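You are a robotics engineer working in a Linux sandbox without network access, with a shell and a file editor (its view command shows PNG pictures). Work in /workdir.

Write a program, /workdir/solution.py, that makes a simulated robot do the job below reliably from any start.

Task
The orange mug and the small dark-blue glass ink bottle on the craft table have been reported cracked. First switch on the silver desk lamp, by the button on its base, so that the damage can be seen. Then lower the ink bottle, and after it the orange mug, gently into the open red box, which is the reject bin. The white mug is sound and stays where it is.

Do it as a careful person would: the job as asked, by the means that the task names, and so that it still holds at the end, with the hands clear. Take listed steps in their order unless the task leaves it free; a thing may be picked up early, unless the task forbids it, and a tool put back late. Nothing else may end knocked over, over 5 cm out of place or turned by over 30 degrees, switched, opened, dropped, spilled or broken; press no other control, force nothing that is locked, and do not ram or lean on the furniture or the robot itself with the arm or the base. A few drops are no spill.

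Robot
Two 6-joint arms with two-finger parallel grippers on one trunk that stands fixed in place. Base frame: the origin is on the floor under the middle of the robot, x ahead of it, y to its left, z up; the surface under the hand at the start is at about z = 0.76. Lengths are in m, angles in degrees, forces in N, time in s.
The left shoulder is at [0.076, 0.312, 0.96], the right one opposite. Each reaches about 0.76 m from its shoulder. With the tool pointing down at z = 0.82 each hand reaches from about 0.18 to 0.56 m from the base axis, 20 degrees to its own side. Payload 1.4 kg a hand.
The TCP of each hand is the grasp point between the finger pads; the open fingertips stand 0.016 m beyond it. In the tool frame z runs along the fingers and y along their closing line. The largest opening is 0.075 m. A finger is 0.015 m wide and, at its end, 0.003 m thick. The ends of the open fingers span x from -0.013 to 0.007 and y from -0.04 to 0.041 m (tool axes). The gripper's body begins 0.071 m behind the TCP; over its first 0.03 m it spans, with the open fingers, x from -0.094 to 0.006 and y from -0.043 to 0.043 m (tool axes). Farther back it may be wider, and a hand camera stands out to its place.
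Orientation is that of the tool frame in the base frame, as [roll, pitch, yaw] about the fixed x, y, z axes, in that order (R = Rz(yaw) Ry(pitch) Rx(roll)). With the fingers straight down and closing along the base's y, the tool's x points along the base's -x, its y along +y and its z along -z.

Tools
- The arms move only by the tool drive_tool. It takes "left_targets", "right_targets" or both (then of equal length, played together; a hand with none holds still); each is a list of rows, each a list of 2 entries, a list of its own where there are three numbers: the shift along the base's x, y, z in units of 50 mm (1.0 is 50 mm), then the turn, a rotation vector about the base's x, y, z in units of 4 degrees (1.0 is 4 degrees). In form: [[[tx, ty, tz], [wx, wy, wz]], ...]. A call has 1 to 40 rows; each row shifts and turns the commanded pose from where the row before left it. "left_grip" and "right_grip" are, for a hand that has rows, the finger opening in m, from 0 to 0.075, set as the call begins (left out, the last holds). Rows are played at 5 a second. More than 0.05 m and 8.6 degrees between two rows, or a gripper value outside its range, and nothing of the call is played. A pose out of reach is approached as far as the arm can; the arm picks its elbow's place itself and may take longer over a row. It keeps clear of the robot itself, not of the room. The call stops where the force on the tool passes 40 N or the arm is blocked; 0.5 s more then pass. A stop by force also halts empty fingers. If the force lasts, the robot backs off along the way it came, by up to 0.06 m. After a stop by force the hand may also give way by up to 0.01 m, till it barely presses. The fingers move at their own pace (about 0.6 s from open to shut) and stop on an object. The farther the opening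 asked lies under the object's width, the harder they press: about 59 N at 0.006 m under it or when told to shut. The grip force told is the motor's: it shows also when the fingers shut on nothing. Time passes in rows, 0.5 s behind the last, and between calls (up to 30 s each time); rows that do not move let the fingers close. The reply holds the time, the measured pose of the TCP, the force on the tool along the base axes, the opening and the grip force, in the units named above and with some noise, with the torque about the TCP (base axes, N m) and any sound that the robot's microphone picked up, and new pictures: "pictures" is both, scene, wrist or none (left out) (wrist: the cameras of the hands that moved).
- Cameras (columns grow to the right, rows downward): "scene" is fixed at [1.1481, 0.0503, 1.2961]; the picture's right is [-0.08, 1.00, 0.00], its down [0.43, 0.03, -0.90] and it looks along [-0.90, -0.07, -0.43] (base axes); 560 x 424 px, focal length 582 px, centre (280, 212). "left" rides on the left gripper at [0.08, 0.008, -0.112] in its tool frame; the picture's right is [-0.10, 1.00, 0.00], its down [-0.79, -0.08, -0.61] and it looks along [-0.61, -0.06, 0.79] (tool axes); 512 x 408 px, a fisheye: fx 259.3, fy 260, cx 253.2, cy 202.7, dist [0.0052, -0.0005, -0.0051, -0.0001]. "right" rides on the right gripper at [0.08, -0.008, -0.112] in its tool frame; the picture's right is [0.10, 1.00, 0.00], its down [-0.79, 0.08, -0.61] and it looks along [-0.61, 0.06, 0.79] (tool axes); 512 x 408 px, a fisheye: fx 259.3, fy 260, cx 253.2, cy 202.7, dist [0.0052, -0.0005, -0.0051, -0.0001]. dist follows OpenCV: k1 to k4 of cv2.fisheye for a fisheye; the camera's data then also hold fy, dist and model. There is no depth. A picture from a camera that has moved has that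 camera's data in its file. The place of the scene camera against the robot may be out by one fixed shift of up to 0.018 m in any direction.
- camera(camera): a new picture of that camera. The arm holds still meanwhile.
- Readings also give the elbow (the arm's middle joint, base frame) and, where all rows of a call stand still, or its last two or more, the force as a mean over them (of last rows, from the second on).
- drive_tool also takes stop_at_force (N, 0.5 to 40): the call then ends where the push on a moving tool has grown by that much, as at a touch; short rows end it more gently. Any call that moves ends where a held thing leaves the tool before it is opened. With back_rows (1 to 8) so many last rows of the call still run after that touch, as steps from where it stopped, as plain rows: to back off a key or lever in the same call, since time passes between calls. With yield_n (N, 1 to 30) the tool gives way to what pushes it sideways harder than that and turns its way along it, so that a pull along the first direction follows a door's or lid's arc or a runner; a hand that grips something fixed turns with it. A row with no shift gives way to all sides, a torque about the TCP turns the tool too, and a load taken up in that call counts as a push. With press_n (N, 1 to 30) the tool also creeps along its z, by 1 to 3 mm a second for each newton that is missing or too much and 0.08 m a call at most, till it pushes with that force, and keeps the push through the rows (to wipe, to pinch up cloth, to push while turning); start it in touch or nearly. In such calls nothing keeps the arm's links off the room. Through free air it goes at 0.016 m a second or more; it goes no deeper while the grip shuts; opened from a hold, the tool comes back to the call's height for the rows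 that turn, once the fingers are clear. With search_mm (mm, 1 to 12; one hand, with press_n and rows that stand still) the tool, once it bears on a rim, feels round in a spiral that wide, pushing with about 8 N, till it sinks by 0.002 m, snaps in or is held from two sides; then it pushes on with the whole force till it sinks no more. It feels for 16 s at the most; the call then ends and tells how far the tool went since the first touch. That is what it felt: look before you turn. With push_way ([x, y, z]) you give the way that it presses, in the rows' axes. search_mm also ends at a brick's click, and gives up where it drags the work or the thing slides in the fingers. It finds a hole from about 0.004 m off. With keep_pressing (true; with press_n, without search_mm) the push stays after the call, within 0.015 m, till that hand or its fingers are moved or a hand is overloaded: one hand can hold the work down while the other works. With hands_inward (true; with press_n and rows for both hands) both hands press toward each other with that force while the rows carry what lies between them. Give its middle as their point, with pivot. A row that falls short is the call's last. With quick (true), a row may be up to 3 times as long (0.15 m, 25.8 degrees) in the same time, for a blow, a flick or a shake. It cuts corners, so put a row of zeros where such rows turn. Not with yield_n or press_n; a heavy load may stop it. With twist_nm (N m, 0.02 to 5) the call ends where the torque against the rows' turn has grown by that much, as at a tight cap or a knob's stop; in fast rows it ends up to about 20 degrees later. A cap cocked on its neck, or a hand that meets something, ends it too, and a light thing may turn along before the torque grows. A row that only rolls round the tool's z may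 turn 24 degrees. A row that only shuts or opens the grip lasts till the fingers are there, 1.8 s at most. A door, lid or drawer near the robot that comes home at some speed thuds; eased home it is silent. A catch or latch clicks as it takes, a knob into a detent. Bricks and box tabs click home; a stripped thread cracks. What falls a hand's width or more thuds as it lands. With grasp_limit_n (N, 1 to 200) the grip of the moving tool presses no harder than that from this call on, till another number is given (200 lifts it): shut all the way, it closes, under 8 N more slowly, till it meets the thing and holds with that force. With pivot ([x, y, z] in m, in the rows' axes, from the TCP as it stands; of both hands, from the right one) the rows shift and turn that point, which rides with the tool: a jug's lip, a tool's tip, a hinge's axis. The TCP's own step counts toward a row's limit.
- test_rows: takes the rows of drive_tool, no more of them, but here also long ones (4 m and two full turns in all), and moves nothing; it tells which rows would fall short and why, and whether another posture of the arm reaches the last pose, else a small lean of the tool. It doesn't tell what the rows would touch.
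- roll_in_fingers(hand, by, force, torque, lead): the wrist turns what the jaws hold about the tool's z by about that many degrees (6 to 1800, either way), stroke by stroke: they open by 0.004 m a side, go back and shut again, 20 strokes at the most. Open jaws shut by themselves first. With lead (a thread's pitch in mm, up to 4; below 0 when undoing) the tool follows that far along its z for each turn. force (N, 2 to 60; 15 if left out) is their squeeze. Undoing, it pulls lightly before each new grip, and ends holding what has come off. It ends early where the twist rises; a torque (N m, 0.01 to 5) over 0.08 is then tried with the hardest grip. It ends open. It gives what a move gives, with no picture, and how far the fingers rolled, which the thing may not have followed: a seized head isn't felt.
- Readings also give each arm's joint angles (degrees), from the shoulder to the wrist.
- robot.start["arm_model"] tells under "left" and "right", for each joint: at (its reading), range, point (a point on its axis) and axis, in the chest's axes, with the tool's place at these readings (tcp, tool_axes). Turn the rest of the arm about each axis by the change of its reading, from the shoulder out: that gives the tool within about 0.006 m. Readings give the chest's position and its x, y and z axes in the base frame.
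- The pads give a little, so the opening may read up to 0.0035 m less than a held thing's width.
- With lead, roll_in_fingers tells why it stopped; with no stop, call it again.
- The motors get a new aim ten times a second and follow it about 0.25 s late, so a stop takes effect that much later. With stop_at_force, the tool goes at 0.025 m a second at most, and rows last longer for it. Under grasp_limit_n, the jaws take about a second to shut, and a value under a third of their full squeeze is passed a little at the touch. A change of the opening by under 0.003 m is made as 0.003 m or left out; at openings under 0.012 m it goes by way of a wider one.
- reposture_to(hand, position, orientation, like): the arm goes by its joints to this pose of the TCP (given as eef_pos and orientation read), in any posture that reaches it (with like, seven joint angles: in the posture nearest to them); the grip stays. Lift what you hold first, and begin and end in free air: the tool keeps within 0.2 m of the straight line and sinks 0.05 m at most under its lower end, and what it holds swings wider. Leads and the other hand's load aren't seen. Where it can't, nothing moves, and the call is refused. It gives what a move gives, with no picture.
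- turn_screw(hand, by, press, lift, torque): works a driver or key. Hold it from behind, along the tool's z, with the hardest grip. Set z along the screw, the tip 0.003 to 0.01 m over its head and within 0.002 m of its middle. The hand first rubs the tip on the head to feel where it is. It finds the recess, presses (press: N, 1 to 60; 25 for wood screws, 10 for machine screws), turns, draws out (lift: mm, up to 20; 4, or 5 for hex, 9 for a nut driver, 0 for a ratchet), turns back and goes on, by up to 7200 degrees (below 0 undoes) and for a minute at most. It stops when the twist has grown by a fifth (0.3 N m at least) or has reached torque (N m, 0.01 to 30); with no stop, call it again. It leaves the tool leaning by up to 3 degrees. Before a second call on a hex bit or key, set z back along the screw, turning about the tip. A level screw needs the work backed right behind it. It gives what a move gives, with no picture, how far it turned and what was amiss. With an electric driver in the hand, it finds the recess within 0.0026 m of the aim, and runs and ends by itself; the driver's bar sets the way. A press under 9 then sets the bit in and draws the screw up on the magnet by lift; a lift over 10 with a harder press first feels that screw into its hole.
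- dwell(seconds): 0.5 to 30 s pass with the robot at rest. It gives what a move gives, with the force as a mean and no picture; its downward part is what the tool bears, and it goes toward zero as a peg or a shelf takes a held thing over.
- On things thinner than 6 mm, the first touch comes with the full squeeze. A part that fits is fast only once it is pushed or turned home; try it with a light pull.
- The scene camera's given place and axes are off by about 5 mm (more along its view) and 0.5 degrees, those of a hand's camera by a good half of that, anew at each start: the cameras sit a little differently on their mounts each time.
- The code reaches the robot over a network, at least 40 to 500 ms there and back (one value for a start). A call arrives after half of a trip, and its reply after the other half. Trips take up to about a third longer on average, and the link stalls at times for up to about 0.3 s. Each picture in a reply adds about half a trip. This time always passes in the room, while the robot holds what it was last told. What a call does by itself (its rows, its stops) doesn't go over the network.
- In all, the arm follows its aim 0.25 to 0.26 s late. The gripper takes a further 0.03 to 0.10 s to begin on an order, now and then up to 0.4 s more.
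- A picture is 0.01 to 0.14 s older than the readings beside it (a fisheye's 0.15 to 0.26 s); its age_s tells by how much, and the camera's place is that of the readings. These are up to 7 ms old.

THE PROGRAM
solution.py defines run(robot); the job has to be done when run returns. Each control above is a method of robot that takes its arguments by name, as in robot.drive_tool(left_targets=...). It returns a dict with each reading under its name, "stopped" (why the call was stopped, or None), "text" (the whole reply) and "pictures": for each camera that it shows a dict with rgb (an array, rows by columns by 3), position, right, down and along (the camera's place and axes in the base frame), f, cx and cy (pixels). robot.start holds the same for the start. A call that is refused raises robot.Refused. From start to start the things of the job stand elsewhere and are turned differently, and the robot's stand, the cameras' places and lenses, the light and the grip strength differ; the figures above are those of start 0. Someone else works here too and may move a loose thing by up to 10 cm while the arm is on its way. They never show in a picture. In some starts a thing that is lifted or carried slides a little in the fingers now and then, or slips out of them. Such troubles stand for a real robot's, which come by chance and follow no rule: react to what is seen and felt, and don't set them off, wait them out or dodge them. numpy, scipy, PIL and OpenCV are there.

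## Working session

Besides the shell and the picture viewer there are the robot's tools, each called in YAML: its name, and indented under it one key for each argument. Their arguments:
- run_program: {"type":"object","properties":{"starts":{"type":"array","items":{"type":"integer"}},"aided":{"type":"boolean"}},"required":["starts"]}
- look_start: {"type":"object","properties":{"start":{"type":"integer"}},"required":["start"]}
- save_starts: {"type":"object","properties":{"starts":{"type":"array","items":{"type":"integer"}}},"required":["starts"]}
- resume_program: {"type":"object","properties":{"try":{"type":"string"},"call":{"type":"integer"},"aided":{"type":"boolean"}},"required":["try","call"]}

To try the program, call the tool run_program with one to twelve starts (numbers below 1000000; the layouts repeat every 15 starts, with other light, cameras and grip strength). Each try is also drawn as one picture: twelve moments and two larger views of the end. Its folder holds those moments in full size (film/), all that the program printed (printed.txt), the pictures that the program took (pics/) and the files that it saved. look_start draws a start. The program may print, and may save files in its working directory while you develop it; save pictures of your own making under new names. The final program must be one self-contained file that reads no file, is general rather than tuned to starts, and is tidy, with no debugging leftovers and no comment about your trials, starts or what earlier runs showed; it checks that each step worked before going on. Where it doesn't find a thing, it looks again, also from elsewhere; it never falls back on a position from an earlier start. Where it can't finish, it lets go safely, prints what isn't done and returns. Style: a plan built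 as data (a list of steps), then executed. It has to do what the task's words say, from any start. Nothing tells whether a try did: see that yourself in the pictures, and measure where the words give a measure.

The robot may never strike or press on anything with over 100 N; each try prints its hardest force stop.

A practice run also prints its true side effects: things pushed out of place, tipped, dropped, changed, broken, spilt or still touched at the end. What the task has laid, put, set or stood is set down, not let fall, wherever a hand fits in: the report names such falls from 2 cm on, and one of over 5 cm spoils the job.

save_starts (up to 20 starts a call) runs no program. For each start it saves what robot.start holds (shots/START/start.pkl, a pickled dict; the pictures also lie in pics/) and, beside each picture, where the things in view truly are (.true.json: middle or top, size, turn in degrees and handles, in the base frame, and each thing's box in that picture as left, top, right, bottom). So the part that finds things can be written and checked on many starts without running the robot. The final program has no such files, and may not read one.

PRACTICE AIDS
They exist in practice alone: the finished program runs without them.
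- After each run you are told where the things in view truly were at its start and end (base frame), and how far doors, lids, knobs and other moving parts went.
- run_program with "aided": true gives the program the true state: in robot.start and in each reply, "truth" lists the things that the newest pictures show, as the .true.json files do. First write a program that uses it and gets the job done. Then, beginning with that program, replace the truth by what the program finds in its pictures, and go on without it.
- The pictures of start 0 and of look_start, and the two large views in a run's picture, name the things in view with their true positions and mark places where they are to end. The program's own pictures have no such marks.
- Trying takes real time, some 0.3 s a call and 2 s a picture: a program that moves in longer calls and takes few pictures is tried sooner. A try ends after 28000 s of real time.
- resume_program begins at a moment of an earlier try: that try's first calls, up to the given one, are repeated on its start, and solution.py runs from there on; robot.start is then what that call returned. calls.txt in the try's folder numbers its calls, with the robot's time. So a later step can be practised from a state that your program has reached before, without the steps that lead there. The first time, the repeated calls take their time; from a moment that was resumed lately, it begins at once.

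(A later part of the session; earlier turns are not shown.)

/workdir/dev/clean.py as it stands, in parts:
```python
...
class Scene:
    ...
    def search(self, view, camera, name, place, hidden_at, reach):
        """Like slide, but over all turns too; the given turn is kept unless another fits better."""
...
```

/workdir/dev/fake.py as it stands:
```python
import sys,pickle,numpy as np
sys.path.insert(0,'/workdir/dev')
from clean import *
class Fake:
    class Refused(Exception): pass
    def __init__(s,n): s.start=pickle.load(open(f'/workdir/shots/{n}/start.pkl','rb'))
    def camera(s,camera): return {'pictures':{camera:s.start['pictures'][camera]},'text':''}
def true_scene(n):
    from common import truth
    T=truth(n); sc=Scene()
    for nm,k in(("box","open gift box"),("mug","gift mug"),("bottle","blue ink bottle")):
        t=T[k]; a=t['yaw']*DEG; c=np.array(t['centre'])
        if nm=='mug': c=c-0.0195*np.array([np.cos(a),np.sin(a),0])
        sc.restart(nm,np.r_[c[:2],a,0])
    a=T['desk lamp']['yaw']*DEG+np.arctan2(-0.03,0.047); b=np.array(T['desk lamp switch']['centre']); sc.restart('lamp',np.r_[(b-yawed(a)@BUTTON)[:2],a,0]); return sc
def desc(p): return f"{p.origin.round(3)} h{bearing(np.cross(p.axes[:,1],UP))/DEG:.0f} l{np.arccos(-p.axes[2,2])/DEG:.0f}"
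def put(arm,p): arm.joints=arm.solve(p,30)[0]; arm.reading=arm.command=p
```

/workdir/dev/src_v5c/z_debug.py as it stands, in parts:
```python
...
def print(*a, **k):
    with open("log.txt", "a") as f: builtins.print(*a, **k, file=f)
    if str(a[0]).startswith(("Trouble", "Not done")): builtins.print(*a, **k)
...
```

```bash
cd /workdir && cat runs/036_start388/printed.txt | head -40; wc -l runs/036_start388/log.txt; cat src/z_debug.py; cat dev/t_sc.py | head -50; cat dev/replay.py | head -50
```

```text
Trouble (lower the ink bottle into the red box): the bottle slipped out of the fingers
Trouble (lower the ink bottle into the red box): cannot find the bottle
Trouble (lower the ink bottle into the red box): something is in the way of the right hand
Trouble (lower the ink bottle into the red box): the bottle is not where it was
Trouble (lower the ink bottle into the red box): the bottle is not where it was
Trouble (lower the ink bottle into the red box): the bottle is not where it was
Trouble (lower the ink bottle into the red box): the bottle is not where it was
Trouble (lower the ink bottle into the red box): the bottle is not where it was
Trouble (lower the ink bottle into the red box): the bottle is not where it was
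Trouble (lower the ink bottle into the red box): the bottle is not where it was
Trouble (lower the ink bottle into the red box): the bottle is not where it was
Trouble (lower the ink bottle into the red box): something is in the way of the right hand
Not done: lower the ink bottle into the red box; lower the orange mug into the red box; take the right hand clear
297 runs/036_start388/log.txt


# ---- debug hooks (development only)
import copy, pickle, time, builtins
def print(*a, **k):
    with open("log.txt", "a") as f: builtins.print(*a, **k, file=f)
    if str(a[0]).startswith(("Trouble", "Not done")): builtins.print(*a, **k)
_DBG = dict(truth={}, looks=[], n=0)
def _true_places():
    T = _DBG["truth"]; P = {}
    for n, k in (("box", "open gift box"), ("mug", "gift mug"), ("bottle", "blue ink bottle")):
        if k in T:
            t = T[k]; a = t["yaw"] * DEG; c = np.array(t["centre"])
            if n == "mug" and t["tilt"] < 45: c = c - 0.0195 * np.array([np.cos(a), np.sin(a), 0])
            P[n] = np.r_[c[:2], a, c[2] - {"box": .04, "mug": .045, "bottle": .034}[n], t["tilt"]]
    if "desk lamp switch" in T and "desk lamp" in T:
        a = T["desk lamp"]["yaw"] * DEG + np.arctan2(-0.03, 0.047); b = np.array(T["desk lamp switch"]["centre"])
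        P["lamp"] = np.r_[(b - yawed(a) @ BUTTON)[:2], a, TABLE, 0]
    return P
class _Robot:
    def __init__(s, r):
        s.r, s.start, s.Refused = r, r.start, r.Refused; s.note(r.start)
    def note(s, rep):
        for t in rep.get("truth") or []: _DBG["truth"][t["name"]] = t
    def camera(s, **k):
        rep = s.r.camera(**k); _DBG["n"] += 1; _DBG["cam"] = _DBG.get("cam", 0) + 1; s.note(rep); _DBG["pic"] = rep["pictures"][k["camera"]]; return rep
    def drive_tool(s, **k):
        rep = s.r.drive_tool(**k); _DBG["n"] += 1; s.note(rep); _DBG["rep"] = rep; return rep
_drive, _look, _run, _best = Arm.drive, Scene.look, run, best_pose
def _d(self, aims, grip=None, pause=2, **o):
    import sys
    who = [sys._getframe(i).f_code.co_name for i in (1, 2, 3)]; goal = sys._getframe(1).f_locals.get("goal"); stop = "?"
    try:
        stop = _drive(self, aims, grip, pause, **o); return stop
    finally:
        r = _DBG["rep"]; heard = [l[:120] for l in r["text"].split("\n") if not l.startswith(("left_", "right_", "chest", "truth", "clock", "right joints allow", "left joints allow")) and l.strip()]
        off = "" if goal is None else "off %s %.1fdeg" % (((self.pose.origin - goal.origin) * 1000).round(1), np.linalg.norm(self.pose.step_to(goal)[:3]) / DEG)
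        print(f"#{_DBG['n']} t={r['clock']} {self.side[0]} {'<'.join(who)} at {self.pose.origin.round(3)} {off} gap {self.gap} sq {self.squeeze} F {r[self.side + '_force']} q3 {self.joints[2] / DEG:.0f} sag {(self.sag[1:4] / DEG).round(1)}",
              "foot %.1f" % ((((self.pose @ self.hold).points(load_balls(self.held)[:, :3])[:, 2].min()) - TABLE) * 1000) if self.held else "", (r["stopped"] or stop or "")[:75], *heard)
def _l(self, arm, **k):
    snap = copy.deepcopy(self.__dict__), {a: copy.deepcopy(b) for a, b in arm.__dict__.items() if a != "robot"}
    t0 = time.process_time(); seen = _look(self, arm, **k); P = _true_places(); out = []
    for n in sorted(seen):
        if n == arm.held:
            p = arm.pose @ arm.hold; e = p.origin - (P[n][[0, 1, 3]] if n in P else 0)
            out.append(f"HELD {n} {(e * 1000).round(0)} tilt {np.arccos(min(1, p.axes[2, 2])) / DEG:.0f}/{P[n][4] if n in P else ''} in tool {(arm.hold.origin * 1000).round(0)}")
        elif n in P:
            e = self.place(n)[:3] - P[n][:3]; per = {"box": np.pi / 2, "bottle": 1e-9}.get(n, 2 * np.pi)
            out.append(f"{n}({e[0] * 1000:.0f},{e[1] * 1000:.0f},{((e[2] + per / 2) % per - per / 2) / DEG:.0f})" + (f"TILT{P[n][4]}" if P[n][4] > 3 else "") + (f"LIES{(self.place(n)[:3] * [1000, 1000, 1 / DEG]).round(0)}" if self.lies(n) else ""))
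        else: out.append(f"{n}{(self.place(n) * [1000, 1000, 1 / DEG, 1]).round(0)}")
    for n, p in P.items():
        old = _DBG.setdefault("old", {}).get(n)
        if old is not None and n != arm.held and np.linalg.norm(old[:2] - p[:2]) > 0.0025: out.append(f"TRULYMOVED {n} {((p - old)[:2] * 1000).round(0)} {(p - old)[2] / DEG:.0f}deg")
        _DBG["old"][n] = p
    print(f"#{_DBG['n']}   LOOK {arm.side[0]} err {(arm.error[:3] / DEG).round(1)} {(arm.error[3:] * 1000).round(0)}", *out, f"{time.process_time() - t0:.1f}s")
    pickle.dump(dict(scene=snap[0], arm=snap[1], k=k, pic=_DBG["pic"], truth=P, raw=copy.deepcopy(_DBG["truth"])) if 0 else dict(scene=snap[0], arm={a: (tuple(b) if isinstance(b, Pose) else b) for a, b in snap[1].items()}, k=k, pic={a: b for a, b in _DBG["pic"].items() if a != "rgb"}, truth=P, cam=_DBG["cam"]), open(f"look{_DBG['n']:03d}.pkl", "wb"))
    return seen
def best_pose(scene, arm, poses, *a, **k):
    t0 = time.process_time(); p, room = _best(scene, arm, poses, *a, **k)
    print(f"      plan {p.origin.round(3)} heading {bearing(np.cross(p.axes[:, 1], UP)) / DEG:.0f} lean {np.arccos(-p.axes[2, 2]) / DEG:.0f} room {room * 1000:.0f} {time.process_time() - t0:.1f}s"); return p, room
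_grip = Arm.grip
def _g(self, gap, **o):
    def note(tag):
        _DBG["robot"].camera(camera="scene"); P = _true_places()
        print("      TRUE", tag, *[f"{n} {(p[[0, 1, 3]] * 1000).round(0)} tilt {p[4]}" for n, p in P.items() if n != "lamp"])
    if _DBG["truth"] and gap > 0: note("before release")
    _grip(self, gap, **o)
    if _DBG["truth"] and gap > 0: note("after")
Arm.drive, Scene.look, Arm.grip = _d, _l, _g
def _glow(self, _g=Job.lamp_glow):
    g = _g(self); print("      glow", round(g[0], 3), g[1], self.left.clicks); return g
Job.lamp_glow = _glow
def run(robot):
    _DBG['robot'] = _Robot(robot); _run(_DBG['robot'])
from replay import *
import clean
name=sys.argv[1]
_s=Scene.search; _r=Scene.refitted
def s(self,view,camera,n,place,*a):
    r=_s(self,view,camera,n,place,*a)
    if n==name: print('   search side %d score %.2f sight %.2f'%(place[3],r[0],r[2]),(r[1]*[1000,1000,57.3,1]).round(0))
    return r
def rf(self,view,ca,n,place,h,moved):
    r=_r(self,view,ca,n,place,h,moved)
    if n==name: print('      fit moved',moved,'met %.2f tried %d'%(r[1].met,r[1].tried))
    return r
Scene.search,Scene.refitted=s,rf
for a in sys.argv[2:]:
    r,ks=a.split(':')
    for k in ks.split(','):
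        sc,arm,d=load(f'/workdir/runs/{r}/look{int(k):03d}.pkl'); seen=sc.look(arm,**d['k']); print(r,k,errors(sc,seen,d['truth'],arm).get(name),'true',(d['truth'][name]*[1000,1000,57.3,1000,1]).round(0) if name in d['truth'] else '')
import sys, pickle, glob, copy, os, numpy as np, cv2
sys.path.insert(0, '/workdir/dev')
from clean import *
import clean
class Cam:
    def __init__(s, pic, side): s.p = {'pictures': {side: pic}, 'text': ''}
    def camera(s, camera): return s.p
def load(path):
    d = pickle.load(open(path, 'rb')); run = os.path.dirname(path)
    files = [f for f in sorted(glob.glob(run + '/pics/*.png')) if not os.path.basename(f).startswith('000_')]
    f = files[d['cam'] - 1]; assert d['arm']['side'] in f, (f, path)
    pic = dict(d['pic'], rgb=cv2.imread(f)[..., ::-1].copy())
    sc = Scene(); fresh = sc.state, sc.spread; sc.__dict__.update(d['scene'])
    if len(sc.state) == 24:
        ix = np.array([k for k in range(28) if k < 12 or k % 4 != 3])
        fresh[0][ix] = sc.state; fresh[1][np.ix_(ix, ix)] = sc.spread; sc.state, sc.spread = fresh
    arm = Arm.__new__(Arm); arm.__dict__.update({a: Pose(*b) if isinstance(b, tuple) and len(b) == 2 else b for a, b in d['arm'].items()})
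    arm.robot = Cam(pic, arm.side); arm.__dict__.setdefault('clicks', 0)
    return sc, arm, d
def errors(sc, seen, P, arm):
    out = {}
    for n in sorted(seen):
        if n != arm.held and n in P:
            e = sc.place(n)[:3] - P[n][:3]; per = {"box": np.pi / 2, "bottle": 1e-9}.get(n, 2 * np.pi)
            out[n] = (round(e[0] * 1000), round(e[1] * 1000), round(((e[2] + per / 2) % per - per / 2) / DEG)) + (('LIES', round(sc.place(n)[2] / DEG)) if sc.lies(n) else ())
        else: out[n] = 'held' if n == arm.held else tuple((sc.place(n) * [1000, 1000, 1 / DEG, 1]).round().astype(int).tolist())
    return out
def overlay(sc, arm, view, reading, seen):
    im = view.rgb.astype(np.uint8)[..., ::-1].copy(); cam = reading.moved(arm.error) @ arm.mount
    for n in SHAPES:
        if n == arm.held: pose = arm.mount.inverse() @ arm.hold
        elif n in sc.known: pose = cam.inverse() @ sc.pose(n)
        else: continue
        for o in view.paint(SHAPES[n], pose)[1]:
            for p in view.project(o)[::2]: cv2.circle(im, tuple(np.round(np.clip(p, -9, 999)).astype(int)), 0, (0, 255, 0) if n in seen else (255, 0, 255), -1)
    m = np.zeros_like(im); m[:] = 200
    for k, c in (('spot', (150, 220, 150)), ('dark', (40, 40, 40)), ('blue', (255, 0, 0)), ('red', (0, 0, 220)), ('orange', (0, 165, 255))):
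        if k in view.masks: m[view.masks[k] > 0.5] = c
    m[view.blind] = m[view.blind] // 2 + 100
    return im, m
if __name__ == '__main__':
    tiles = []; masks = '-n' not in sys.argv
    for a in [a for a in sys.argv[1:] if a[0] != '-']:
        r, ks = a.split(':')
        for k in ks.split(','):
            path = glob.glob(f'/workdir/runs/{r}/look{int(k):03d}.pkl')[0]
            sc, arm, d = load(path); sc.may_lie |= {'bottle', 'mug'} if '-l' in sys.argv else set(); seen = sc.look(arm, **d['k']); print(r, k, errors(sc, seen, d['truth'], arm))
            im, m = overlay(sc, arm, *arm.view(), seen); cv2.putText(im, f'{r} {k}', (5, 400), 0, 0.45, (0, 255, 255))
            tiles += [im, m] if masks else [im]
    cols = 4 if masks else 3
```

```bash
cd /workdir && cut -c1-170 runs/036_start388/log.txt | sed -n 75,200p
```

```text
      plan [ 0.414 -0.048  0.791] heading 48 lean 18 room -1 0.0s
      plan [ 0.437 -0.062  0.793] heading -42 lean 12 room -2 0.0s
      plan [ 0.414 -0.048  0.791] heading 48 lean 18 room -1 0.0s
#62 t=123.2 r move<travel<look_from at [ 0.384 -0.069  0.895] off [2.  2.3 3.9] 0.8deg gap 0.0749 sq 0.1 F [-1.1, -0.1, 1.2] q3 101 sag [ 0.   0.2 -0.2]  
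#63   LOOK r err [-3.1  1.1  1.7] [ 8. -5. -3.] box(7,1,2) mug(5,3,0) 0.7s
      plan [ 0.405 -0.031  0.782] heading -43 lean 38 room -9 0.0s
      plan [ 0.414 -0.048  0.791] heading 47 lean 18 room -1 0.0s
      plan [ 0.437 -0.062  0.793] heading -43 lean 12 room -2 0.0s
      plan [ 0.414 -0.048  0.791] heading 47 lean 18 room -1 0.0s
#64 t=126.3 r move<travel<home_in at [ 0.379 -0.072  0.884] off [-3.2 -0.8 -2.3] 0.6deg gap 0.0749 sq 0.1 F [0.2, 1.4, 1.3] q3 103 sag [ 0.1  0.3 -0.2]  
#65   LOOK r err [-3.1  1.   1.7] [ 8. -5. -4.] box(7,1,2) mug(5,3,0) 0.6s
      plan [ 0.414 -0.048  0.791] heading 47 lean 18 room -1 0.0s
#66 t=130.7 r move<settle<home_in at [ 0.419 -0.045  0.856] off [ 4.6  3.  14.3] 1.4deg gap 0.0749 sq 0.0 F [-4.9, -2.9, 5.5] q3 95 sag [ 0.1  0.2 -0.2]  
#67 t=132.7 r move<settle<home_in at [ 0.421 -0.041  0.855] off [ 6.7  7.8 13.5] 2.8deg gap 0.0749 sq 0.1 F [-0.1, 1.5, 7.9] q3 95 sag [ 0.4  0.5 -0.5]  
#68 t=134.7 r move<settle<home_in at [ 0.422 -0.038  0.854] off [ 8.  10.6 12.6] 3.5deg gap 0.0749 sq 0.1 F [-0.8, 2.3, 7.4] q3 96 sag [ 0.7  0.7 -0.3]  
#69   LOOK r err [-3.1  1.   1.6] [ 8. -4. -4.] box(8,5,1)TILT12.0 mug(5,3,0) TRULYMOVED box [16. 15.] -1deg TRULYMOVED bottle [ 6. 10.] 17deg 0.8s
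      plan [ 0.415 -0.048  0.792] heading 47 lean 14 room -1 0.0s
#70 t=138.4 r move<descend<_descend at [ 0.42  -0.043  0.836] off [-0.5 -4.2 -5.2] 0.7deg gap 0.0749 sq 0.0 F [-1.9, -0.5, 4.9] q3 96 sag [1.  0.8 0.1]  
#71 t=140.2 r move<descend<_descend at [ 0.419 -0.042  0.834] off [-0.1 -1.3  5.1] 0.5deg gap 0.0749 sq 0.0 F [-4.7, -3.6, 5.2] q3 96 sag [0.9 0.8 0.2]  
#72 t=142.1 r move<descend<_descend at [ 0.422 -0.036  0.828] off [ 3.8  7.7 11.7] 1.9deg gap 0.0749 sq 0.1 F [-4.0, -3.1, 6.5] q3 95 sag [1.1 0.9 0.1]  
Trouble (lower the ink bottle into the red box): something is in the way of the right hand
#73 t=145.7 r move<rise<_rise at [ 0.418 -0.041  0.895] off [ -3.1  -5.9 -15.5] 2.6deg gap 0.0749 sq 0.0 F [0.5, 0.1, -2.4] q3 84 sag [1.3 0.9 0.1]  
#74 t=147.6 r move<rise<_rise at [ 0.416 -0.044  0.903] off [-2.6 -2.1 -6.7] 1.2deg gap 0.0749 sq 0.2 F [-1.9, -1.0, -1.6] q3 82 sag [ 0.9  0.7 -0. ]  
#75 t=151.2 r move<travel<look_from at [ 0.231 -0.191  1.047] off [ 1.5 -1.3 -3.1] 1.1deg gap 0.0749 sq 0.0 F [-0.2, 0.7, -0.8] q3 102 sag [ 0.8  0.6 -0.1]  
#76   LOOK r err [-2.9  0.3  1.6] [ 8. -4. -2.] bottle(13,4,-0)TILT90.0LIES[426. -20. -20.] box(10,2,1) TRULYMOVED box [21.  7.] 13deg TRULYMOVED bottle [-2.  6.] 1deg 0.
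      plan [ 0.408 -0.013  0.782] heading -20 lean 38 room -6 0.0s
      plan [ 0.423 -0.027  0.79 ] heading 70 lean 30 room -13 0.0s
      plan [ 0.448 -0.029  0.791] heading -20 lean 25 room -23 0.0s
      plan [ 0.408 -0.013  0.782] heading -20 lean 38 room -6 0.0s
#77 t=155.8 r move<travel<look_from at [ 0.375 -0.039  0.876] off [-1.4 -0.6 -5.7] 0.8deg gap 0.0749 sq 0.0 F [-2.3, -4.4, -0.2] q3 103 sag [ 0.6  0.6 -0.1]  
#78   LOOK r err [-3.5  0.4  1.6] [10. -8. -4.] bottle(-1,14,-0)TILT90.0LIES[ 412.  -10. -171.] box(10,0,1) mug(4,2,2) 0.6s
      plan [ 0.416 -0.009  0.783] heading 9 lean 26 room -2 0.0s
      plan [ 0.414 -0.018  0.789] heading 99 lean 38 room -23 0.0s
      plan [ 0.375 -0.016  0.791] heading 9 lean 27 room 3 0.1s
      plan [ 0.375 -0.016  0.791] heading 9 lean 27 room 3 0.0s
#79 t=160.0 r move<travel<home_in at [ 0.341 -0.034  0.881] off [-2.7 -0.8 -4.6] 0.7deg gap 0.0472 sq 0.0 F [0.2, 0.1, -1.4] q3 105 sag [ 0.4  0.5 -0. ]  
#80   LOOK r err [-3.5  0.4  1.4] [ 10. -10.  -4.] box(9,1,1) mug(4,1,2) 0.5s
Trouble (lower the ink bottle into the red box): the bottle is not where it was
#81 t=163.4 r move<rise<_rise at [ 0.338 -0.034  0.907] off [-1.4 -2.3 -2.9] 0.8deg gap 0.0472 sq 0.2 F [1.1, 0.3, -1.9] q3 100 sag [ 0.3  0.4 -0. ]  
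#82 t=166.7 r move<travel<look_from at [ 0.23  -0.189  1.048] off [ 0.5  1.  -2. ] 0.3deg gap 0.0749 sq 0.1 F [0.7, 0.6, -2.9] q3 102 sag [ 0.2  0.3 -0.1]  
#83   LOOK r err [-3.2  0.   1.9] [ 7. -7. -3.] bottle(11,2,0)TILT90.0LIES[424. -22. -20.] box(9,1,1) 0.3s
      plan [ 0.406 -0.015  0.782] heading -20 lean 38 room -4 0.0s
      plan [ 0.421 -0.029  0.79 ] heading 70 lean 30 room -11 0.0s
      plan [ 0.447 -0.031  0.792] heading -20 lean 22 room -21 0.0s
      plan [ 0.406 -0.015  0.782] heading -20 lean 38 room -4 0.0s
#84 t=171.3 r move<travel<look_from at [ 0.376 -0.041  0.881] off [ 0.6 -0.4 -0.7] 0.2deg gap 0.0749 sq 0.1 F [-2.3, -2.9, -0.2] q3 103 sag [0.2 0.2 0. ]  
#85   LOOK r err [-3.6  0.3  1.8] [10. -8. -4.] bottle(-2,14,-0)TILT90.0LIES[ 411.  -10. -170.] box(10,1,2) mug(4,2,2) 0.6s
      plan [ 0.415 -0.009  0.783] heading 10 lean 26 room -1 0.0s
      plan [ 0.413 -0.018  0.789] heading 100 lean 38 room -23 0.0s
      plan [ 0.374 -0.016  0.791] heading 10 lean 27 room 3 0.0s
      plan [ 0.374 -0.016  0.791] heading 10 lean 27 room 3 0.0s
#86 t=175.6 r move<travel<home_in at [ 0.342 -0.033  0.887] off [0.2 0.5 1.3] 0.2deg gap 0.0472 sq 0.0 F [1.4, 1.4, -0.7] q3 105 sag [0.1 0.3 0. ]  
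#87   LOOK r err [-3.6  0.4  1.6] [ 10. -10.  -4.] box(9,1,1) mug(4,2,2) 0.5s
Trouble (lower the ink bottle into the red box): the bottle is not where it was
#88 t=178.9 r move<rise<_rise at [ 0.341 -0.032  0.909] off [-1.  -0.3 -1.2] 0.5deg gap 0.0472 sq 0.1 F [0.2, -0.1, -1.8] q3 100 sag [ 0.1  0.4 -0.1]  
#89 t=182.3 r move<travel<look_from at [ 0.23  -0.191  1.051] off [-0.4 -1.4  0.9] 0.2deg gap 0.0749 sq 0.1 F [-1.1, 0.7, -2.4] q3 101 sag [ 0.1  0.4 -0.2]  
#90   LOOK r err [-3.2  0.   2.1] [ 8. -7. -3.] bottle(11,3,0)TILT90.0LIES[424. -21. -19.] box(10,1,2) 0.3s
      plan [ 0.406 -0.015  0.782] heading -19 lean 38 room -4 0.0s
      plan [ 0.421 -0.028  0.79 ] heading 71 lean 30 room -11 0.0s
      plan [ 0.447 -0.031  0.792] heading -19 lean 22 room -21 0.0s
      plan [ 0.406 -0.015  0.782] heading -19 lean 38 room -4 0.0s
#91 t=186.9 r move<travel<look_from at [ 0.376 -0.041  0.882] off [ 1.1 -0.9 -0.3] 0.5deg gap 0.0749 sq 0.1 F [-1.8, -3.3, 0.4] q3 104 sag [ 0.1  0.5 -0.3]  
#92   LOOK r err [-3.5  0.4  1.9] [10. -8. -4.] bottle(-1,14,-0)TILT90.0LIES[ 412.  -10. -168.] box(10,1,2) mug(4,2,2) 0.6s
      plan [ 0.416 -0.009  0.784] heading 12 lean 22 room -0 0.0s
      plan [ 0.413 -0.016  0.792] heading 102 lean 14 room -24 0.0s
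      plan [ 0.376 -0.016  0.792] heading 12 lean 18 room 4 0.0s
      plan [ 0.376 -0.016  0.792] heading 12 lean 18 room 4 0.0s
#93 t=191.5 r move<travel<home_in at [ 0.339 -0.024  0.885] off [-2.8 -0.2 -0.2] 0.4deg gap 0.0472 sq 0.1 F [-3.0, -3.8, -0.5] q3 86 sag [ 0.1  0.4 -0.1]  
#94   LOOK r err [-3.7  0.2  2. ] [10. -9. -3.] bottle(-5,22,-0)TILT90.0LIES[ 408.   -2. -137.] box(10,1,2) mug(4,2,2) 0.6s
      plan [ 0.381 -0.027  0.793] heading 43 lean 10 room -2 0.0s
#95 t=195.8 r move<travel<home_in at [ 0.35  -0.054  0.884] off [-1.1 -1.7 -3.4] 0.6deg gap 0.0472 sq 0.0 F [3.0, 3.2, 0.1] q3 96 sag [ 0.2  0.2 -0.1]  
#96   LOOK r err [-3.5  0.3  2.2] [ 9. -8. -4.] bottle(5,-14,0)TILT90.0LIES[418. -38. -32.] box(10,1,2) 0.6s
      plan [ 0.438 -0.053  0.792] heading -32 lean 18 room -0 0.0s
#97 t=201.8 r move<travel<home_in at [ 0.395 -0.093  0.883] off [ 0.4 -1.1 -1.9] 0.4deg gap 0.0472 sq 0.0 F [3.6, 2.1, -0.4] q3 109 sag [ 0.1  0.1 -0.1]  
#98   LOOK r err [-3.6  0.6  2.1] [ 7. -5. -6.] bottle(5,-7,-0)TILT90.0LIES[418. -31. -15.] box(10,1,2) mug(5,1,2) 0.6s
      plan [ 0.44  -0.038  0.79 ] heading -15 lean 36 room -12 0.0s
#99 t=205.5 r move<travel<home_in at [ 0.402 -0.081  0.882] off [ 0.3 -0.9 -0.7] 0.5deg gap 0.0472 sq 0.1 F [3.2, 1.8, 0.8] q3 119 sag [ 0.1  0.1 -0. ]  
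#100   LOOK r err [-3.6  0.7  2.2] [ 9. -7. -8.] box(10,1,2) mug(4,2,2) 0.8s
Trouble (lower the ink bottle into the red box): the bottle is not where it was
#101 t=209.3 r move<rise<_rise at [ 0.402 -0.089  0.909] off [ 0.2 -0.3 -0.3] 0.3deg gap 0.0472 sq 0.0 F [-0.4, -0.2, -2.3] q3 116 sag [ 0.   0.2 -0.2]  
#102 t=212.6 r move<travel<look_from at [ 0.23  -0.189  1.051] off [0.1 0.7 1.1] 0.3deg gap 0.0749 sq 0.1 F [0.4, 0.2, -2.4] q3 101 sag [-0.   0.2 -0.2]  
#103   LOOK r err [-3.6 -0.   2.5] [ 9. -7. -4.] bottle(5,-6,-0)TILT90.0LIES[418. -30. -15.] box(10,0,2) 0.3s
      plan [ 0.399 -0.025  0.782] heading -15 lean 38 room -2 0.0s
      plan [ 0.416 -0.037  0.79 ] heading 75 lean 30 room -6 0.0s
      plan [ 0.44  -0.037  0.79 ] heading -15 lean 36 room -12 0.0s
      plan [ 0.399 -0.025  0.782] heading -15 lean 38 room -2 0.0s
#104 t=217.2 r move<travel<look_from at [ 0.37  -0.048  0.883] off [1.8 2.3 1.5] 0.6deg gap 0.0749 sq 0.0 F [-2.0, -3.7, -1.0] q3 109 sag [-0.   0.2 -0.2]  
#105   LOOK r err [-3.5  0.4  2.3] [ 10. -10.  -4.] bottle(-2,14,0)TILT90.0LIES[ 411.  -10. -166.] box(10,0,2) mug(4,2,2) 0.6s
      plan [ 0.415 -0.009  0.783] heading 14 lean 26 room -0 0.0s
      plan [ 0.413 -0.016  0.792] heading 104 lean 14 room -24 0.0s
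      plan [ 0.375 -0.018  0.792] heading 14 lean 18 room 4 0.0s
      plan [ 0.375 -0.018  0.792] heading 14 lean 18 room 4 0.0s
#106 t=221.7 r move<travel<home_in at [ 0.339 -0.025  0.887] off [-1.8  0.5  1.8] 0.3deg gap 0.0472 sq 0.0 F [-2.9, -3.7, -0.8] q3 86 sag [-0.   0.3 -0.1]  
#107   LOOK r err [-3.6  0.2  2.5] [ 10. -10.  -3.] bottle(-4,21,0)TILT90.0LIES[ 409.   -3. -139.] box(10,1,2) mug(4,2,2) 0.7s
      plan [ 0.381 -0.027  0.793] heading 41 lean 10 room -2 0.0s
#108 t=226.1 r move<travel<home_in at [ 0.35  -0.054  0.886] off [-1.  -1.4 -1.7] 0.4deg gap 0.0472 sq 0.1 F [1.8, 2.7, -0.9] q3 95 sag [ 0.   0.4 -0.2]  
#109   LOOK r err [-3.5  0.3  2.6] [ 9. -9. -4.] bottle(4,-16,-0)TILT90.0LIES[417. -40. -34.] box(10,1,2) 0.5s
      plan [ 0.437 -0.056  0.792] heading -34 lean 21 room 1 0.0s
#110 t=232.0 r move<travel<home_in at [ 0.386 -0.104  0.88 ] off [-0.5 -2.  -2.3] 0.4deg gap 0.0472 sq 0.1 F [1.9, 0.7, -0.1] q3 117 sag [ 0.   0.3 -0.2]  
#111   LOOK r err [-3.5  0.7  2.5] [ 8. -5. -7.] box(10,1,2) mug(4,2,2) 0.6s
Trouble (lower the ink bottle into the red box): the bottle is not where it was
#112 t=235.5 r move<rise<_rise at [ 0.379 -0.109  0.91 ] off [-0.4 -0.4  1.6] 0.3deg gap 0.0472 sq 0.1 F [-0.1, 1.1, -2.4] q3 114 sag [ 0.   0.1 -0.1]  
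#113 t=238.8 r move<travel<look_from at [ 0.23  -0.19   1.053] off [0.1 0.  2.6] 0.2deg gap 0.0749 sq 0.0 F [0.6, -0.2, -1.8] q3 100 sag [ 0.1  0.2 -0.2]  
#114   LOOK r err [-3.5  0.1  2.1] [ 9. -7. -3.] bottle(10,1,0)TILT90.0LIES[423. -23. -20.] box(10,1,2) 0.3s
      plan [ 0.405 -0.016  0.782] heading -20 lean 38 room -3 0.0s
      plan [ 0.42 -0.03  0.79] heading 70 lean 30 room -10 0.0s
      plan [ 0.446 -0.032  0.792] heading -20 lean 22 room -19 0.0s
      plan [ 0.405 -0.016  0.782] heading -20 lean 38 room -3 0.0s
#115 t=243.3 r move<travel<look_from at [ 0.375 -0.039  0.884] off [1.2 2.2 1.8] 0.5deg gap 0.0749 sq 0.1 F [-2.1, -3.4, 0.5] q3 104 sag [ 0.   0.4 -0.4]  
#116   LOOK r err [-3.6  0.2  2.1] [10. -9. -4.] bottle(-7,11,-0)TILT90.0LIES[ 406.  -13. -192.] box(10,0,2) mug(4,2,2) 0.6s
      plan [ 0.409 -0.013  0.782] heading -12 lean 38 room -2 0.0s
      plan [ 0.404 -0.021  0.789] heading 78 lean 38 room -14 0.0s
      plan [ 0.368 -0.005  0.79 ] heading -12 lean 30 room 5 0.0s
      plan [ 0.368 -0.005  0.79 ] heading -12 lean 30 room 5 0.0s
#117 t=246.8 r move<travel<home_in at [ 0.336 -0.035  0.882] off [-3.5 -2.8 -3.1] 1.0deg gap 0.0472 sq 0.1 F [3.2, 4.4, -0.3] q3 107 sag [ 0.   0.5 -0.3]  
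#118   LOOK r err [-3.6  0.3  2. ] [ 9. -9. -4.] bottle(-1,15,0)TILT90.0LIES[ 412.   -9. -164.] box(10,0,2) 0.5s
      plan [ 0.376 -0.017  0.792] heading 16 lean 18 room 3 0.0s
#119 t=250.9 r move<travel<home_in at [ 0.34  -0.023  0.887] off [-1.4  1.7  1.8] 0.3deg gap 0.0472 sq 0.0 F [-2.8, -4.3, -1.3] q3 87 sag [ 0.   0.3 -0.4]  
#120   LOOK r err [-3.7  0.2  2.2] [10. -9. -3.] bottle(4,-7,-0)TILT90.0LIES[417. -31. -12.] box(10,1,2) mug(4,1,2) 0.7s
      plan [ 0.441 -0.038  0.792] heading -12 lean 21 room -13 0.0s
#121 t=255.6 r move<travel<home_in at [ 0.401 -0.091  0.881] off [-0.8 -0.7 -1.4] 0.3deg gap 0.0472 sq 0.0 F [3.5, 2.3, -0.7] q3 107 sag [ 0.1  0.4 -0.4]  
#122   LOOK r err [-3.5  0.6  2.2] [ 7. -5. -6.] box(10,0,2) mug(5,2,2) 0.6s
Trouble (lower the ink bottle into the red box): the bottle is not where it was
#123 t=259.1 r move<rise<_rise at [ 0.395 -0.096  0.908] off [-0.7 -0.3 -0.5] 0.4deg gap 0.0472 sq 0.1 F [0.4, 0.4, -2.2] q3 105 sag [ 0.   0.3 -0.4]  
#124 t=262.5 r move<travel<look_from at [ 0.228 -0.19   1.054] off [-1.6  0.3  4.4] 0.7deg gap 0.0749 sq 0.1 F [2.2, 1.8, 0.5] q3 100 sag [ 0.1  0.2 -0.3]  
#125   LOOK r err [-3.5 -0.   1.9] [ 8. -7. -4.] bottle(10,1,-0)TILT90.0LIES[423. -23. -21.] box(9,0,2) 0.2s
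```

```bash
cd /workdir && cp -r src dev/src_v6a && cd dev && export OMP_NUM_THREADS=1 && python3 t_sc.py bottle 036_start388:41,43,45,51,61,63,76,78,94,96,98,116,118,120 2>&1 | cut -c1-150; cat t_bot.py
```

```text
   search side 0 score 0.34 sight 1.00 [384. -32.   6.   0.]
   search side 3 score 0.68 sight 0.48 [411. -50. -24.   3.]
   search side 0 score 0.35 sight 1.00 [382. -32.   6.   0.]
   search side 3 score 0.71 sight 0.60 [415. -45. -39.   3.]
036_start388 41 None true [ 409.  -40. -137.  751.   91.]
   search side 0 score 0.25 sight 0.32 [394. -41.   6.   0.]
   search side 3 score 0.42 sight 0.39 [423. -30. -24.   3.]
036_start388 43 None true [ 409.  -40. -137.  751.   91.]
   search side 0 score 0.17 sight 0.45 [406. -32.   6.   0.]
   search side 3 score 0.21 sight 0.53 [425.  14.  66.   3.]
036_start388 45 None true [ 409.  -40. -137.  751.   91.]
   search side 0 score 0.38 sight 1.00 [378. -30.   6.   0.]
   search side 3 score 0.74 sight 0.59 [415. -44. -39.   3.]
036_start388 51 None true [ 409.  -40. -137.  751.   91.]
   search side 0 score 0.37 sight 1.00 [378. -29.   6.   0.]
   search side 3 score 0.70 sight 0.64 [415. -44. -39.   3.]
      fit moved True met 0.76 tried 38
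036_start388 61 (10, -4, 0, 'LIES', -42) true [ 409.  -40. -137.  751.   91.]
   search side 3 score 0.37 sight 0.51 [ 421.  -29. -223.    3.]
   search side 0 score 0.25 sight 0.32 [390. -44. -43.   0.]
   search side 3 score 0.37 sight 0.47 [ 418.  -30. -223.    3.]
   search side 0 score 0.26 sight 0.32 [390. -44. -43.   0.]
   search side 3 score 0.39 sight 0.47 [ 419.  -31. -223.    3.]
036_start388 63 None true [ 409.  -40. -137.  751.   91.]
   search side 3 score 0.88 sight 0.58 [424. -23. -28.   3.]
      fit moved True met 0.87 tried 23
   search side 0 score 0.47 sight 1.00 [376. -23. -43.   0.]
   search side 3 score 0.89 sight 0.57 [424. -24. -28.   3.]
036_start388 76 (13, 4, 0, 'LIES', -20) true [ 413.  -24. -119.  752.   90.]
   search side 3 score 0.74 sight 1.00 [ 409.   -7. -170.    3.]
      fit moved True met 0.44 tried 108
   search side 0 score 0.63 sight 1.00 [373. -18. -20.   0.]
      fit moved True met 0.30 tried 134
   search side 3 score 0.74 sight 1.00 [ 408.   -9. -185.    3.]
      fit moved True met 0.40 tried 110
036_start388 78 (-1, 14, 0, 'LIES', -171) true [ 413.  -24. -119.  752.   90.]
   search side 3 score 0.67 sight 0.91 [ 407.    0. -138.    3.]
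      fit moved True met 0.46 tried 67
   search side 3 score 0.67 sight 0.92 [ 407.   -0. -138.    3.]
      fit moved True met 0.49 tried 68
   search side 3 score 0.67 sight 0.92 [ 408.    0. -138.    3.]
      fit moved True met 0.43 tried 70
036_start388 94 (-5, 22, 0, 'LIES', -137) true [ 413.  -24. -119.  752.   90.]
   search side 3 score 0.77 sight 0.46 [418. -37. -17.   3.]
      fit moved True met 0.74 tried 42
   search side 3 score 0.77 sight 0.46 [418. -37. -17.   3.]
   search side 3 score 0.76 sight 0.47 [419. -36. -17.   3.]
036_start388 96 (5, -14, 0, 'LIES', -32) true [ 413.  -24. -119.  752.   90.]
   search side 3 score 0.62 sight 1.00 [418. -30. -17.   3.]
      fit moved True met 0.45 tried 91
   search side 3 score 0.55 sight 0.71 [385.   5. -62.   3.]
036_start388 98 (5, -7, 0, 'LIES', -15) true [ 413.  -24. -119.  752.   90.]
   search side 3 score 0.73 sight 1.00 [ 408.  -10. -185.    3.]
      fit moved True met 0.41 tried 107
   search side 0 score 0.63 sight 0.96 [370. -18. -20.   0.]
      fit moved True met 0.24 tried 129
   search side 3 score 0.71 sight 1.00 [ 407.  -10. -185.    3.]
      fit moved True met 0.41 tried 109
036_start388 116 (-7, 11, 0, 'LIES', -192) true [ 413.  -24. -119.  752.   90.]
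   search side 3 score 0.71 sight 0.99 [ 409.   -6. -162.    3.]
      fit moved True met 0.51 tried 79
   search side 3 score 0.71 sight 0.98 [ 409.   -5. -162.    3.]
      fit moved True met 0.54 tried 79
036_start388 118 (-1, 15, 0, 'LIES', -164) true [ 413.  -24. -119.  752.   90.]
   search side 3 score 0.66 sight 0.93 [418. -32. -14.   3.]
      fit moved True met 0.47 tried 68
   search side 3 score 0.67 sight 0.93 [417. -32. -14.   3.]
      fit moved True met 0.49 tried 68
   search side 3 score 0.66 sight 0.93 [417. -33. -14.   3.]
      fit moved True met 0.47 tried 68
036_start388 120 (4, -7, 0, 'LIES', -12) true [ 413.  -24. -119.  752.   90.]
# bottle detection against the truth, over saved looks
import sys, pickle, collections
from replay import *
from multiprocessing import Pool
def one(path):
    try: sc, arm, d = load(path)
    except Exception as e: return path, None
    P = d['truth']
    if arm.side != 'right' or arm.held == 'bottle' or 'bottle' not in P or 'box' not in P or P['bottle'][3] < .7 or P['bottle'][3] > .775: return path, None
    if np.shape(sc.handle_votes) != (len(SIDES), len(ALL_ROUND)): sc.handle_votes = np.zeros((len(SIDES), len(ALL_ROUND)))
    for n in ('mug','bottle'):
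        if sc.side(n) and abs(sc.side(n)) < 3: sc.place(n)[3] = 3
    b = P['bottle']; inbox = np.abs(yawed(-P['box'][2])[:2, :2] @ (b[:2] - P['box'][:2])).max() < .085; lies = b[4] > 45
    if not inbox and not lies and hash(path) % 3 and False: return path, None
    if '-l' in sys.argv: sc.may_lie |= {'bottle'}
    seen = sc.look(arm, **d['k'])
    if 'bottle' not in seen: r = 'oos' if 'bottle' in sc.out_of_sight else 'miss'
    else:
        ref = sc.place('box')[:2] - P['box'][:2] if 'box' in sc.known else 0
        r = 'posture' if sc.lies('bottle') != lies else 'far' if np.linalg.norm(sc.place('bottle')[:2] - b[:2] - ref) > .014 else 'ok'
    return path, (bool(inbox), bool(lies), r, sorted(seen - {'bottle'}), sorted(sc.out_of_sight - {'bottle'}))
if __name__ == '__main__':
    a = [x for x in sys.argv[1:] if x[0] != '-']
    paths = sorted(sum([glob.glob(f'/workdir/runs/{g}/look*.pkl') for g in a[2:]], []))
    with Pool(2) as p: R = {k: v for k, v in p.map(one, paths, 8) if v}
    pickle.dump(R, open(a[0] + '.pkl', 'wb'))
    for g in ((0, 0), (0, 1), (1, 0), (1, 1)): print('inbox %d lies %d' % g, dict(collections.Counter(v[2] for v in R.values() if v[:2] == g)))
    if a[1] != 'none':
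        O = pickle.load(open(a[1] + '.pkl', 'rb')); nm = lambda k: k.split('/')[3].replace('_start', '_') + ':' + k[-7:-4]
        print('worse', *[f'{nm(k)} {O[k][2]}>{R[k][2]}' for k in R if k in O and O[k][2] != R[k][2] and (R[k][2] in ('posture', 'far') or O[k][2] == 'ok')][:40], sep=' | ')
        print('others lost', *[f'{nm(k)} {set(O[k][3]) - set(R[k][3])}' for k in R if k in O and set(O[k][3]) - set(R[k][3])][:30], sep=' | ')
        print('others gained', sum(bool(set(R[k][3]) - set(O[k][3])) for k in R if k in O), 'more oos', sum(bool(set(R[k][4]) - set(O[k][4])) for k in R if k in O))
```

```bash
cd /workdir/dev && export OMP_NUM_THREADS=1 && python3 replay.py 036_start388:63,78,98,120 2>&1 | cut -c1-200
```

```text
036_start388 63 {'box': (7, 1, 2), 'mug': (5, 3, 0)}
036_start388 78 {'bottle': (-1, 14, 0, 'LIES', -171), 'box': (10, 0, 1), 'mug': (4, 2, 2)}
036_start388 98 {'bottle': (5, -7, 0, 'LIES', -15), 'box': (10, 1, 2), 'mug': (5, 1, 2)}
036_start388 120 {'bottle': (4, -7, 0, 'LIES', -12), 'box': (10, 1, 2), 'mug': (4, 1, 2)}
```

View /workdir/dev/g.png

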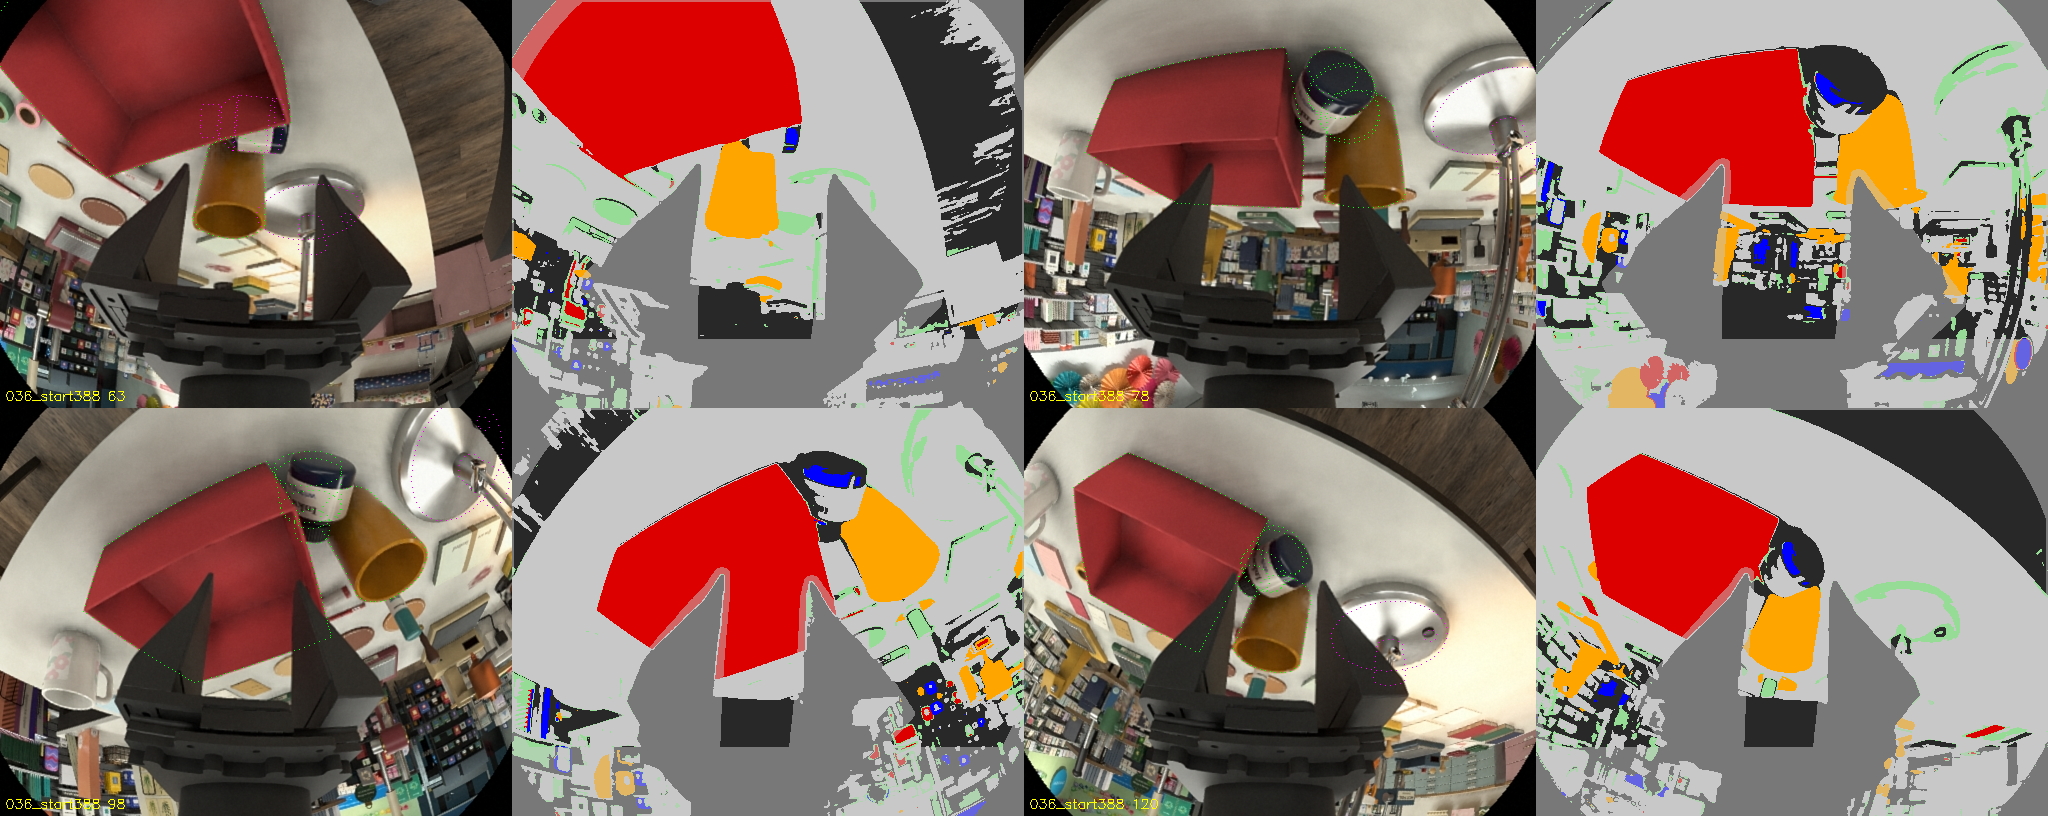

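```bash
cd /workdir && python3 - <<'E'
import re,glob,collections
rows=[]
for f in glob.glob('runs/0[12]*/log.txt')+glob.glob('runs/03*/log.txt'):
    for l in open(f):
        m=re.search(r'#(\d+) t=\S+ (\w) move<settle<(\w+) at .*? off \[\s*(\S+)\s+(\S+)\s+(\S+?)\s*\]',l)
        if m: rows.append((float(m[6]),f.split('/')[1],m[1],m[2],m[3]))
rows.sort(reverse=True); print(len(rows)); print(*rows[:22],sep='\n')
E
cat dev/t_plan5.py
```

```text
1164
(52.4, '024_start319', '152', 'r', 'home_in')
(49.4, '024_start319', '123', 'r', 'home_in')
(49.2, '024_start319', '155', 'r', 'home_in')
(46.9, '024_start319', '162', 'r', 'home_in')
(46.2, '032_start335', '7', 'r', 'home_in')
(45.6, '024_start319', '146', 'r', 'home_in')
(45.5, '024_start319', '159', 'r', 'home_in')
(45.4, '032_start335', '10', 'r', 'home_in')
(45.2, '032_start335', '13', 'r', 'home_in')
(45.2, '024_start319', '129', 'r', 'home_in')
(44.9, '032_start335', '16', 'r', 'home_in')
(44.8, '024_start319', '133', 'r', 'home_in')
(43.0, '024_start319', '149', 'r', 'home_in')
(42.9, '024_start319', '142', 'r', 'home_in')
(42.1, '024_start319', '165', 'r', 'home_in')
(42.0, '024_start319', '120', 'r', 'home_in')
(41.5, '024_start319', '126', 'r', 'home_in')
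(41.2, '024_start319', '136', 'r', 'home_in')
(39.9, '024_start319', '139', 'r', 'home_in')
(37.5, '024_start319', '113', 'r', 'home_in')
(35.9, '024_start319', '116', 'r', 'home_in')
(34.7, '024_start319', '168', 'r', 'home_in')
# bottle lying in the pocket: room for grip, and for laying it in the box, and for the mug afterwards
from fake import *
from multiprocessing import Pool
def one(a_):
    n,k=a_; r=np.random.default_rng(n*100+k); name='bottle'
    f=Fake(n); j=Job(f); sc=true_scene(n); a=j.right
    home=Pose(tool_axes(.2,.4),np.array([.33,-.08,1.03])); put(a,home)
    m0=sc.place(name).copy()
    for _ in range(300):
        an=r.uniform(-30,55)*DEG; d=r.uniform(.03,.085); sc.restart(name,np.r_[m0[:2]+d*np.array([np.cos(an),np.sin(an)]),an+r.normal()*35*DEG,3])
        b=load_balls(name); pts=sc.pose(name).points(b[:,:3])
        if min((to_thing(s,sc.pose(nm).inverse().points(pts))-b[:,3]).min() for s,nm in(('box','box'),('lamp base','lamp'),('mug','mug')))>0: break
    a.gap=OPEN; pl=sc.place(name).copy()-np.r_[m0[:2],0,0]
    gs=GRIPS[name,True]; rooms=[choose_grasp(sc,a,name,g)[1]*1000 for g in gs]
    g=choose_grip(sc,a,name)[0]; p,r1=choose_grasp(sc,a,name,g); gi=[x is g for x in gs].index(True); put(a,p)
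    a.held,a.hold,a.gap=name,p.inverse()@sc.pose(name),np.mean(g.gaps); sc.known.discard(name)
    q,r2=choose_spot(sc,a); put(a,q); sc.put(name,q@a.hold); a.held=None; a.gap=OPEN; put(a,home)
    g=choose_grip(sc,a,'mug')[0]; p3,r3=choose_grasp(sc,a,'mug',g); put(a,p3)
    a.held,a.hold,a.gap='mug',p3.inverse()@sc.pose('mug'),.006; sc.known.discard('mug')
    q3,r4=choose_spot(sc,a)
    return n,k,r1*1000,r2*1000,r4*1000,gi,rooms,pl,desc(p),desc(q)
if __name__=='__main__':
    with Pool(2) as p: R=p.map(one,[(n,k) for n in [0,1,2,3,4,5,6,7,23,9,10,11,12,13,14] for k in range(4)])
    A=np.array([r[2:6] for r in R]); print(len(A),'ok',(A[:,:3]>-3).sum(0),'>3',(A[:,:3]>3).sum(0),np.percentile(A[:,:3],[0,10,25,50],axis=0).round(0).T.tolist(),np.bincount(A[:,3].astype(int)))
    for r in R:
        if min(r[2:5])<1 or r[5]: print(r[0],r[1],'%.0f %.0f %.0f g%d'%r[2:6],np.round(r[6]),(r[7]*[1000,1000,57.3,1]).round(0),r[8],'|',r[9])
```

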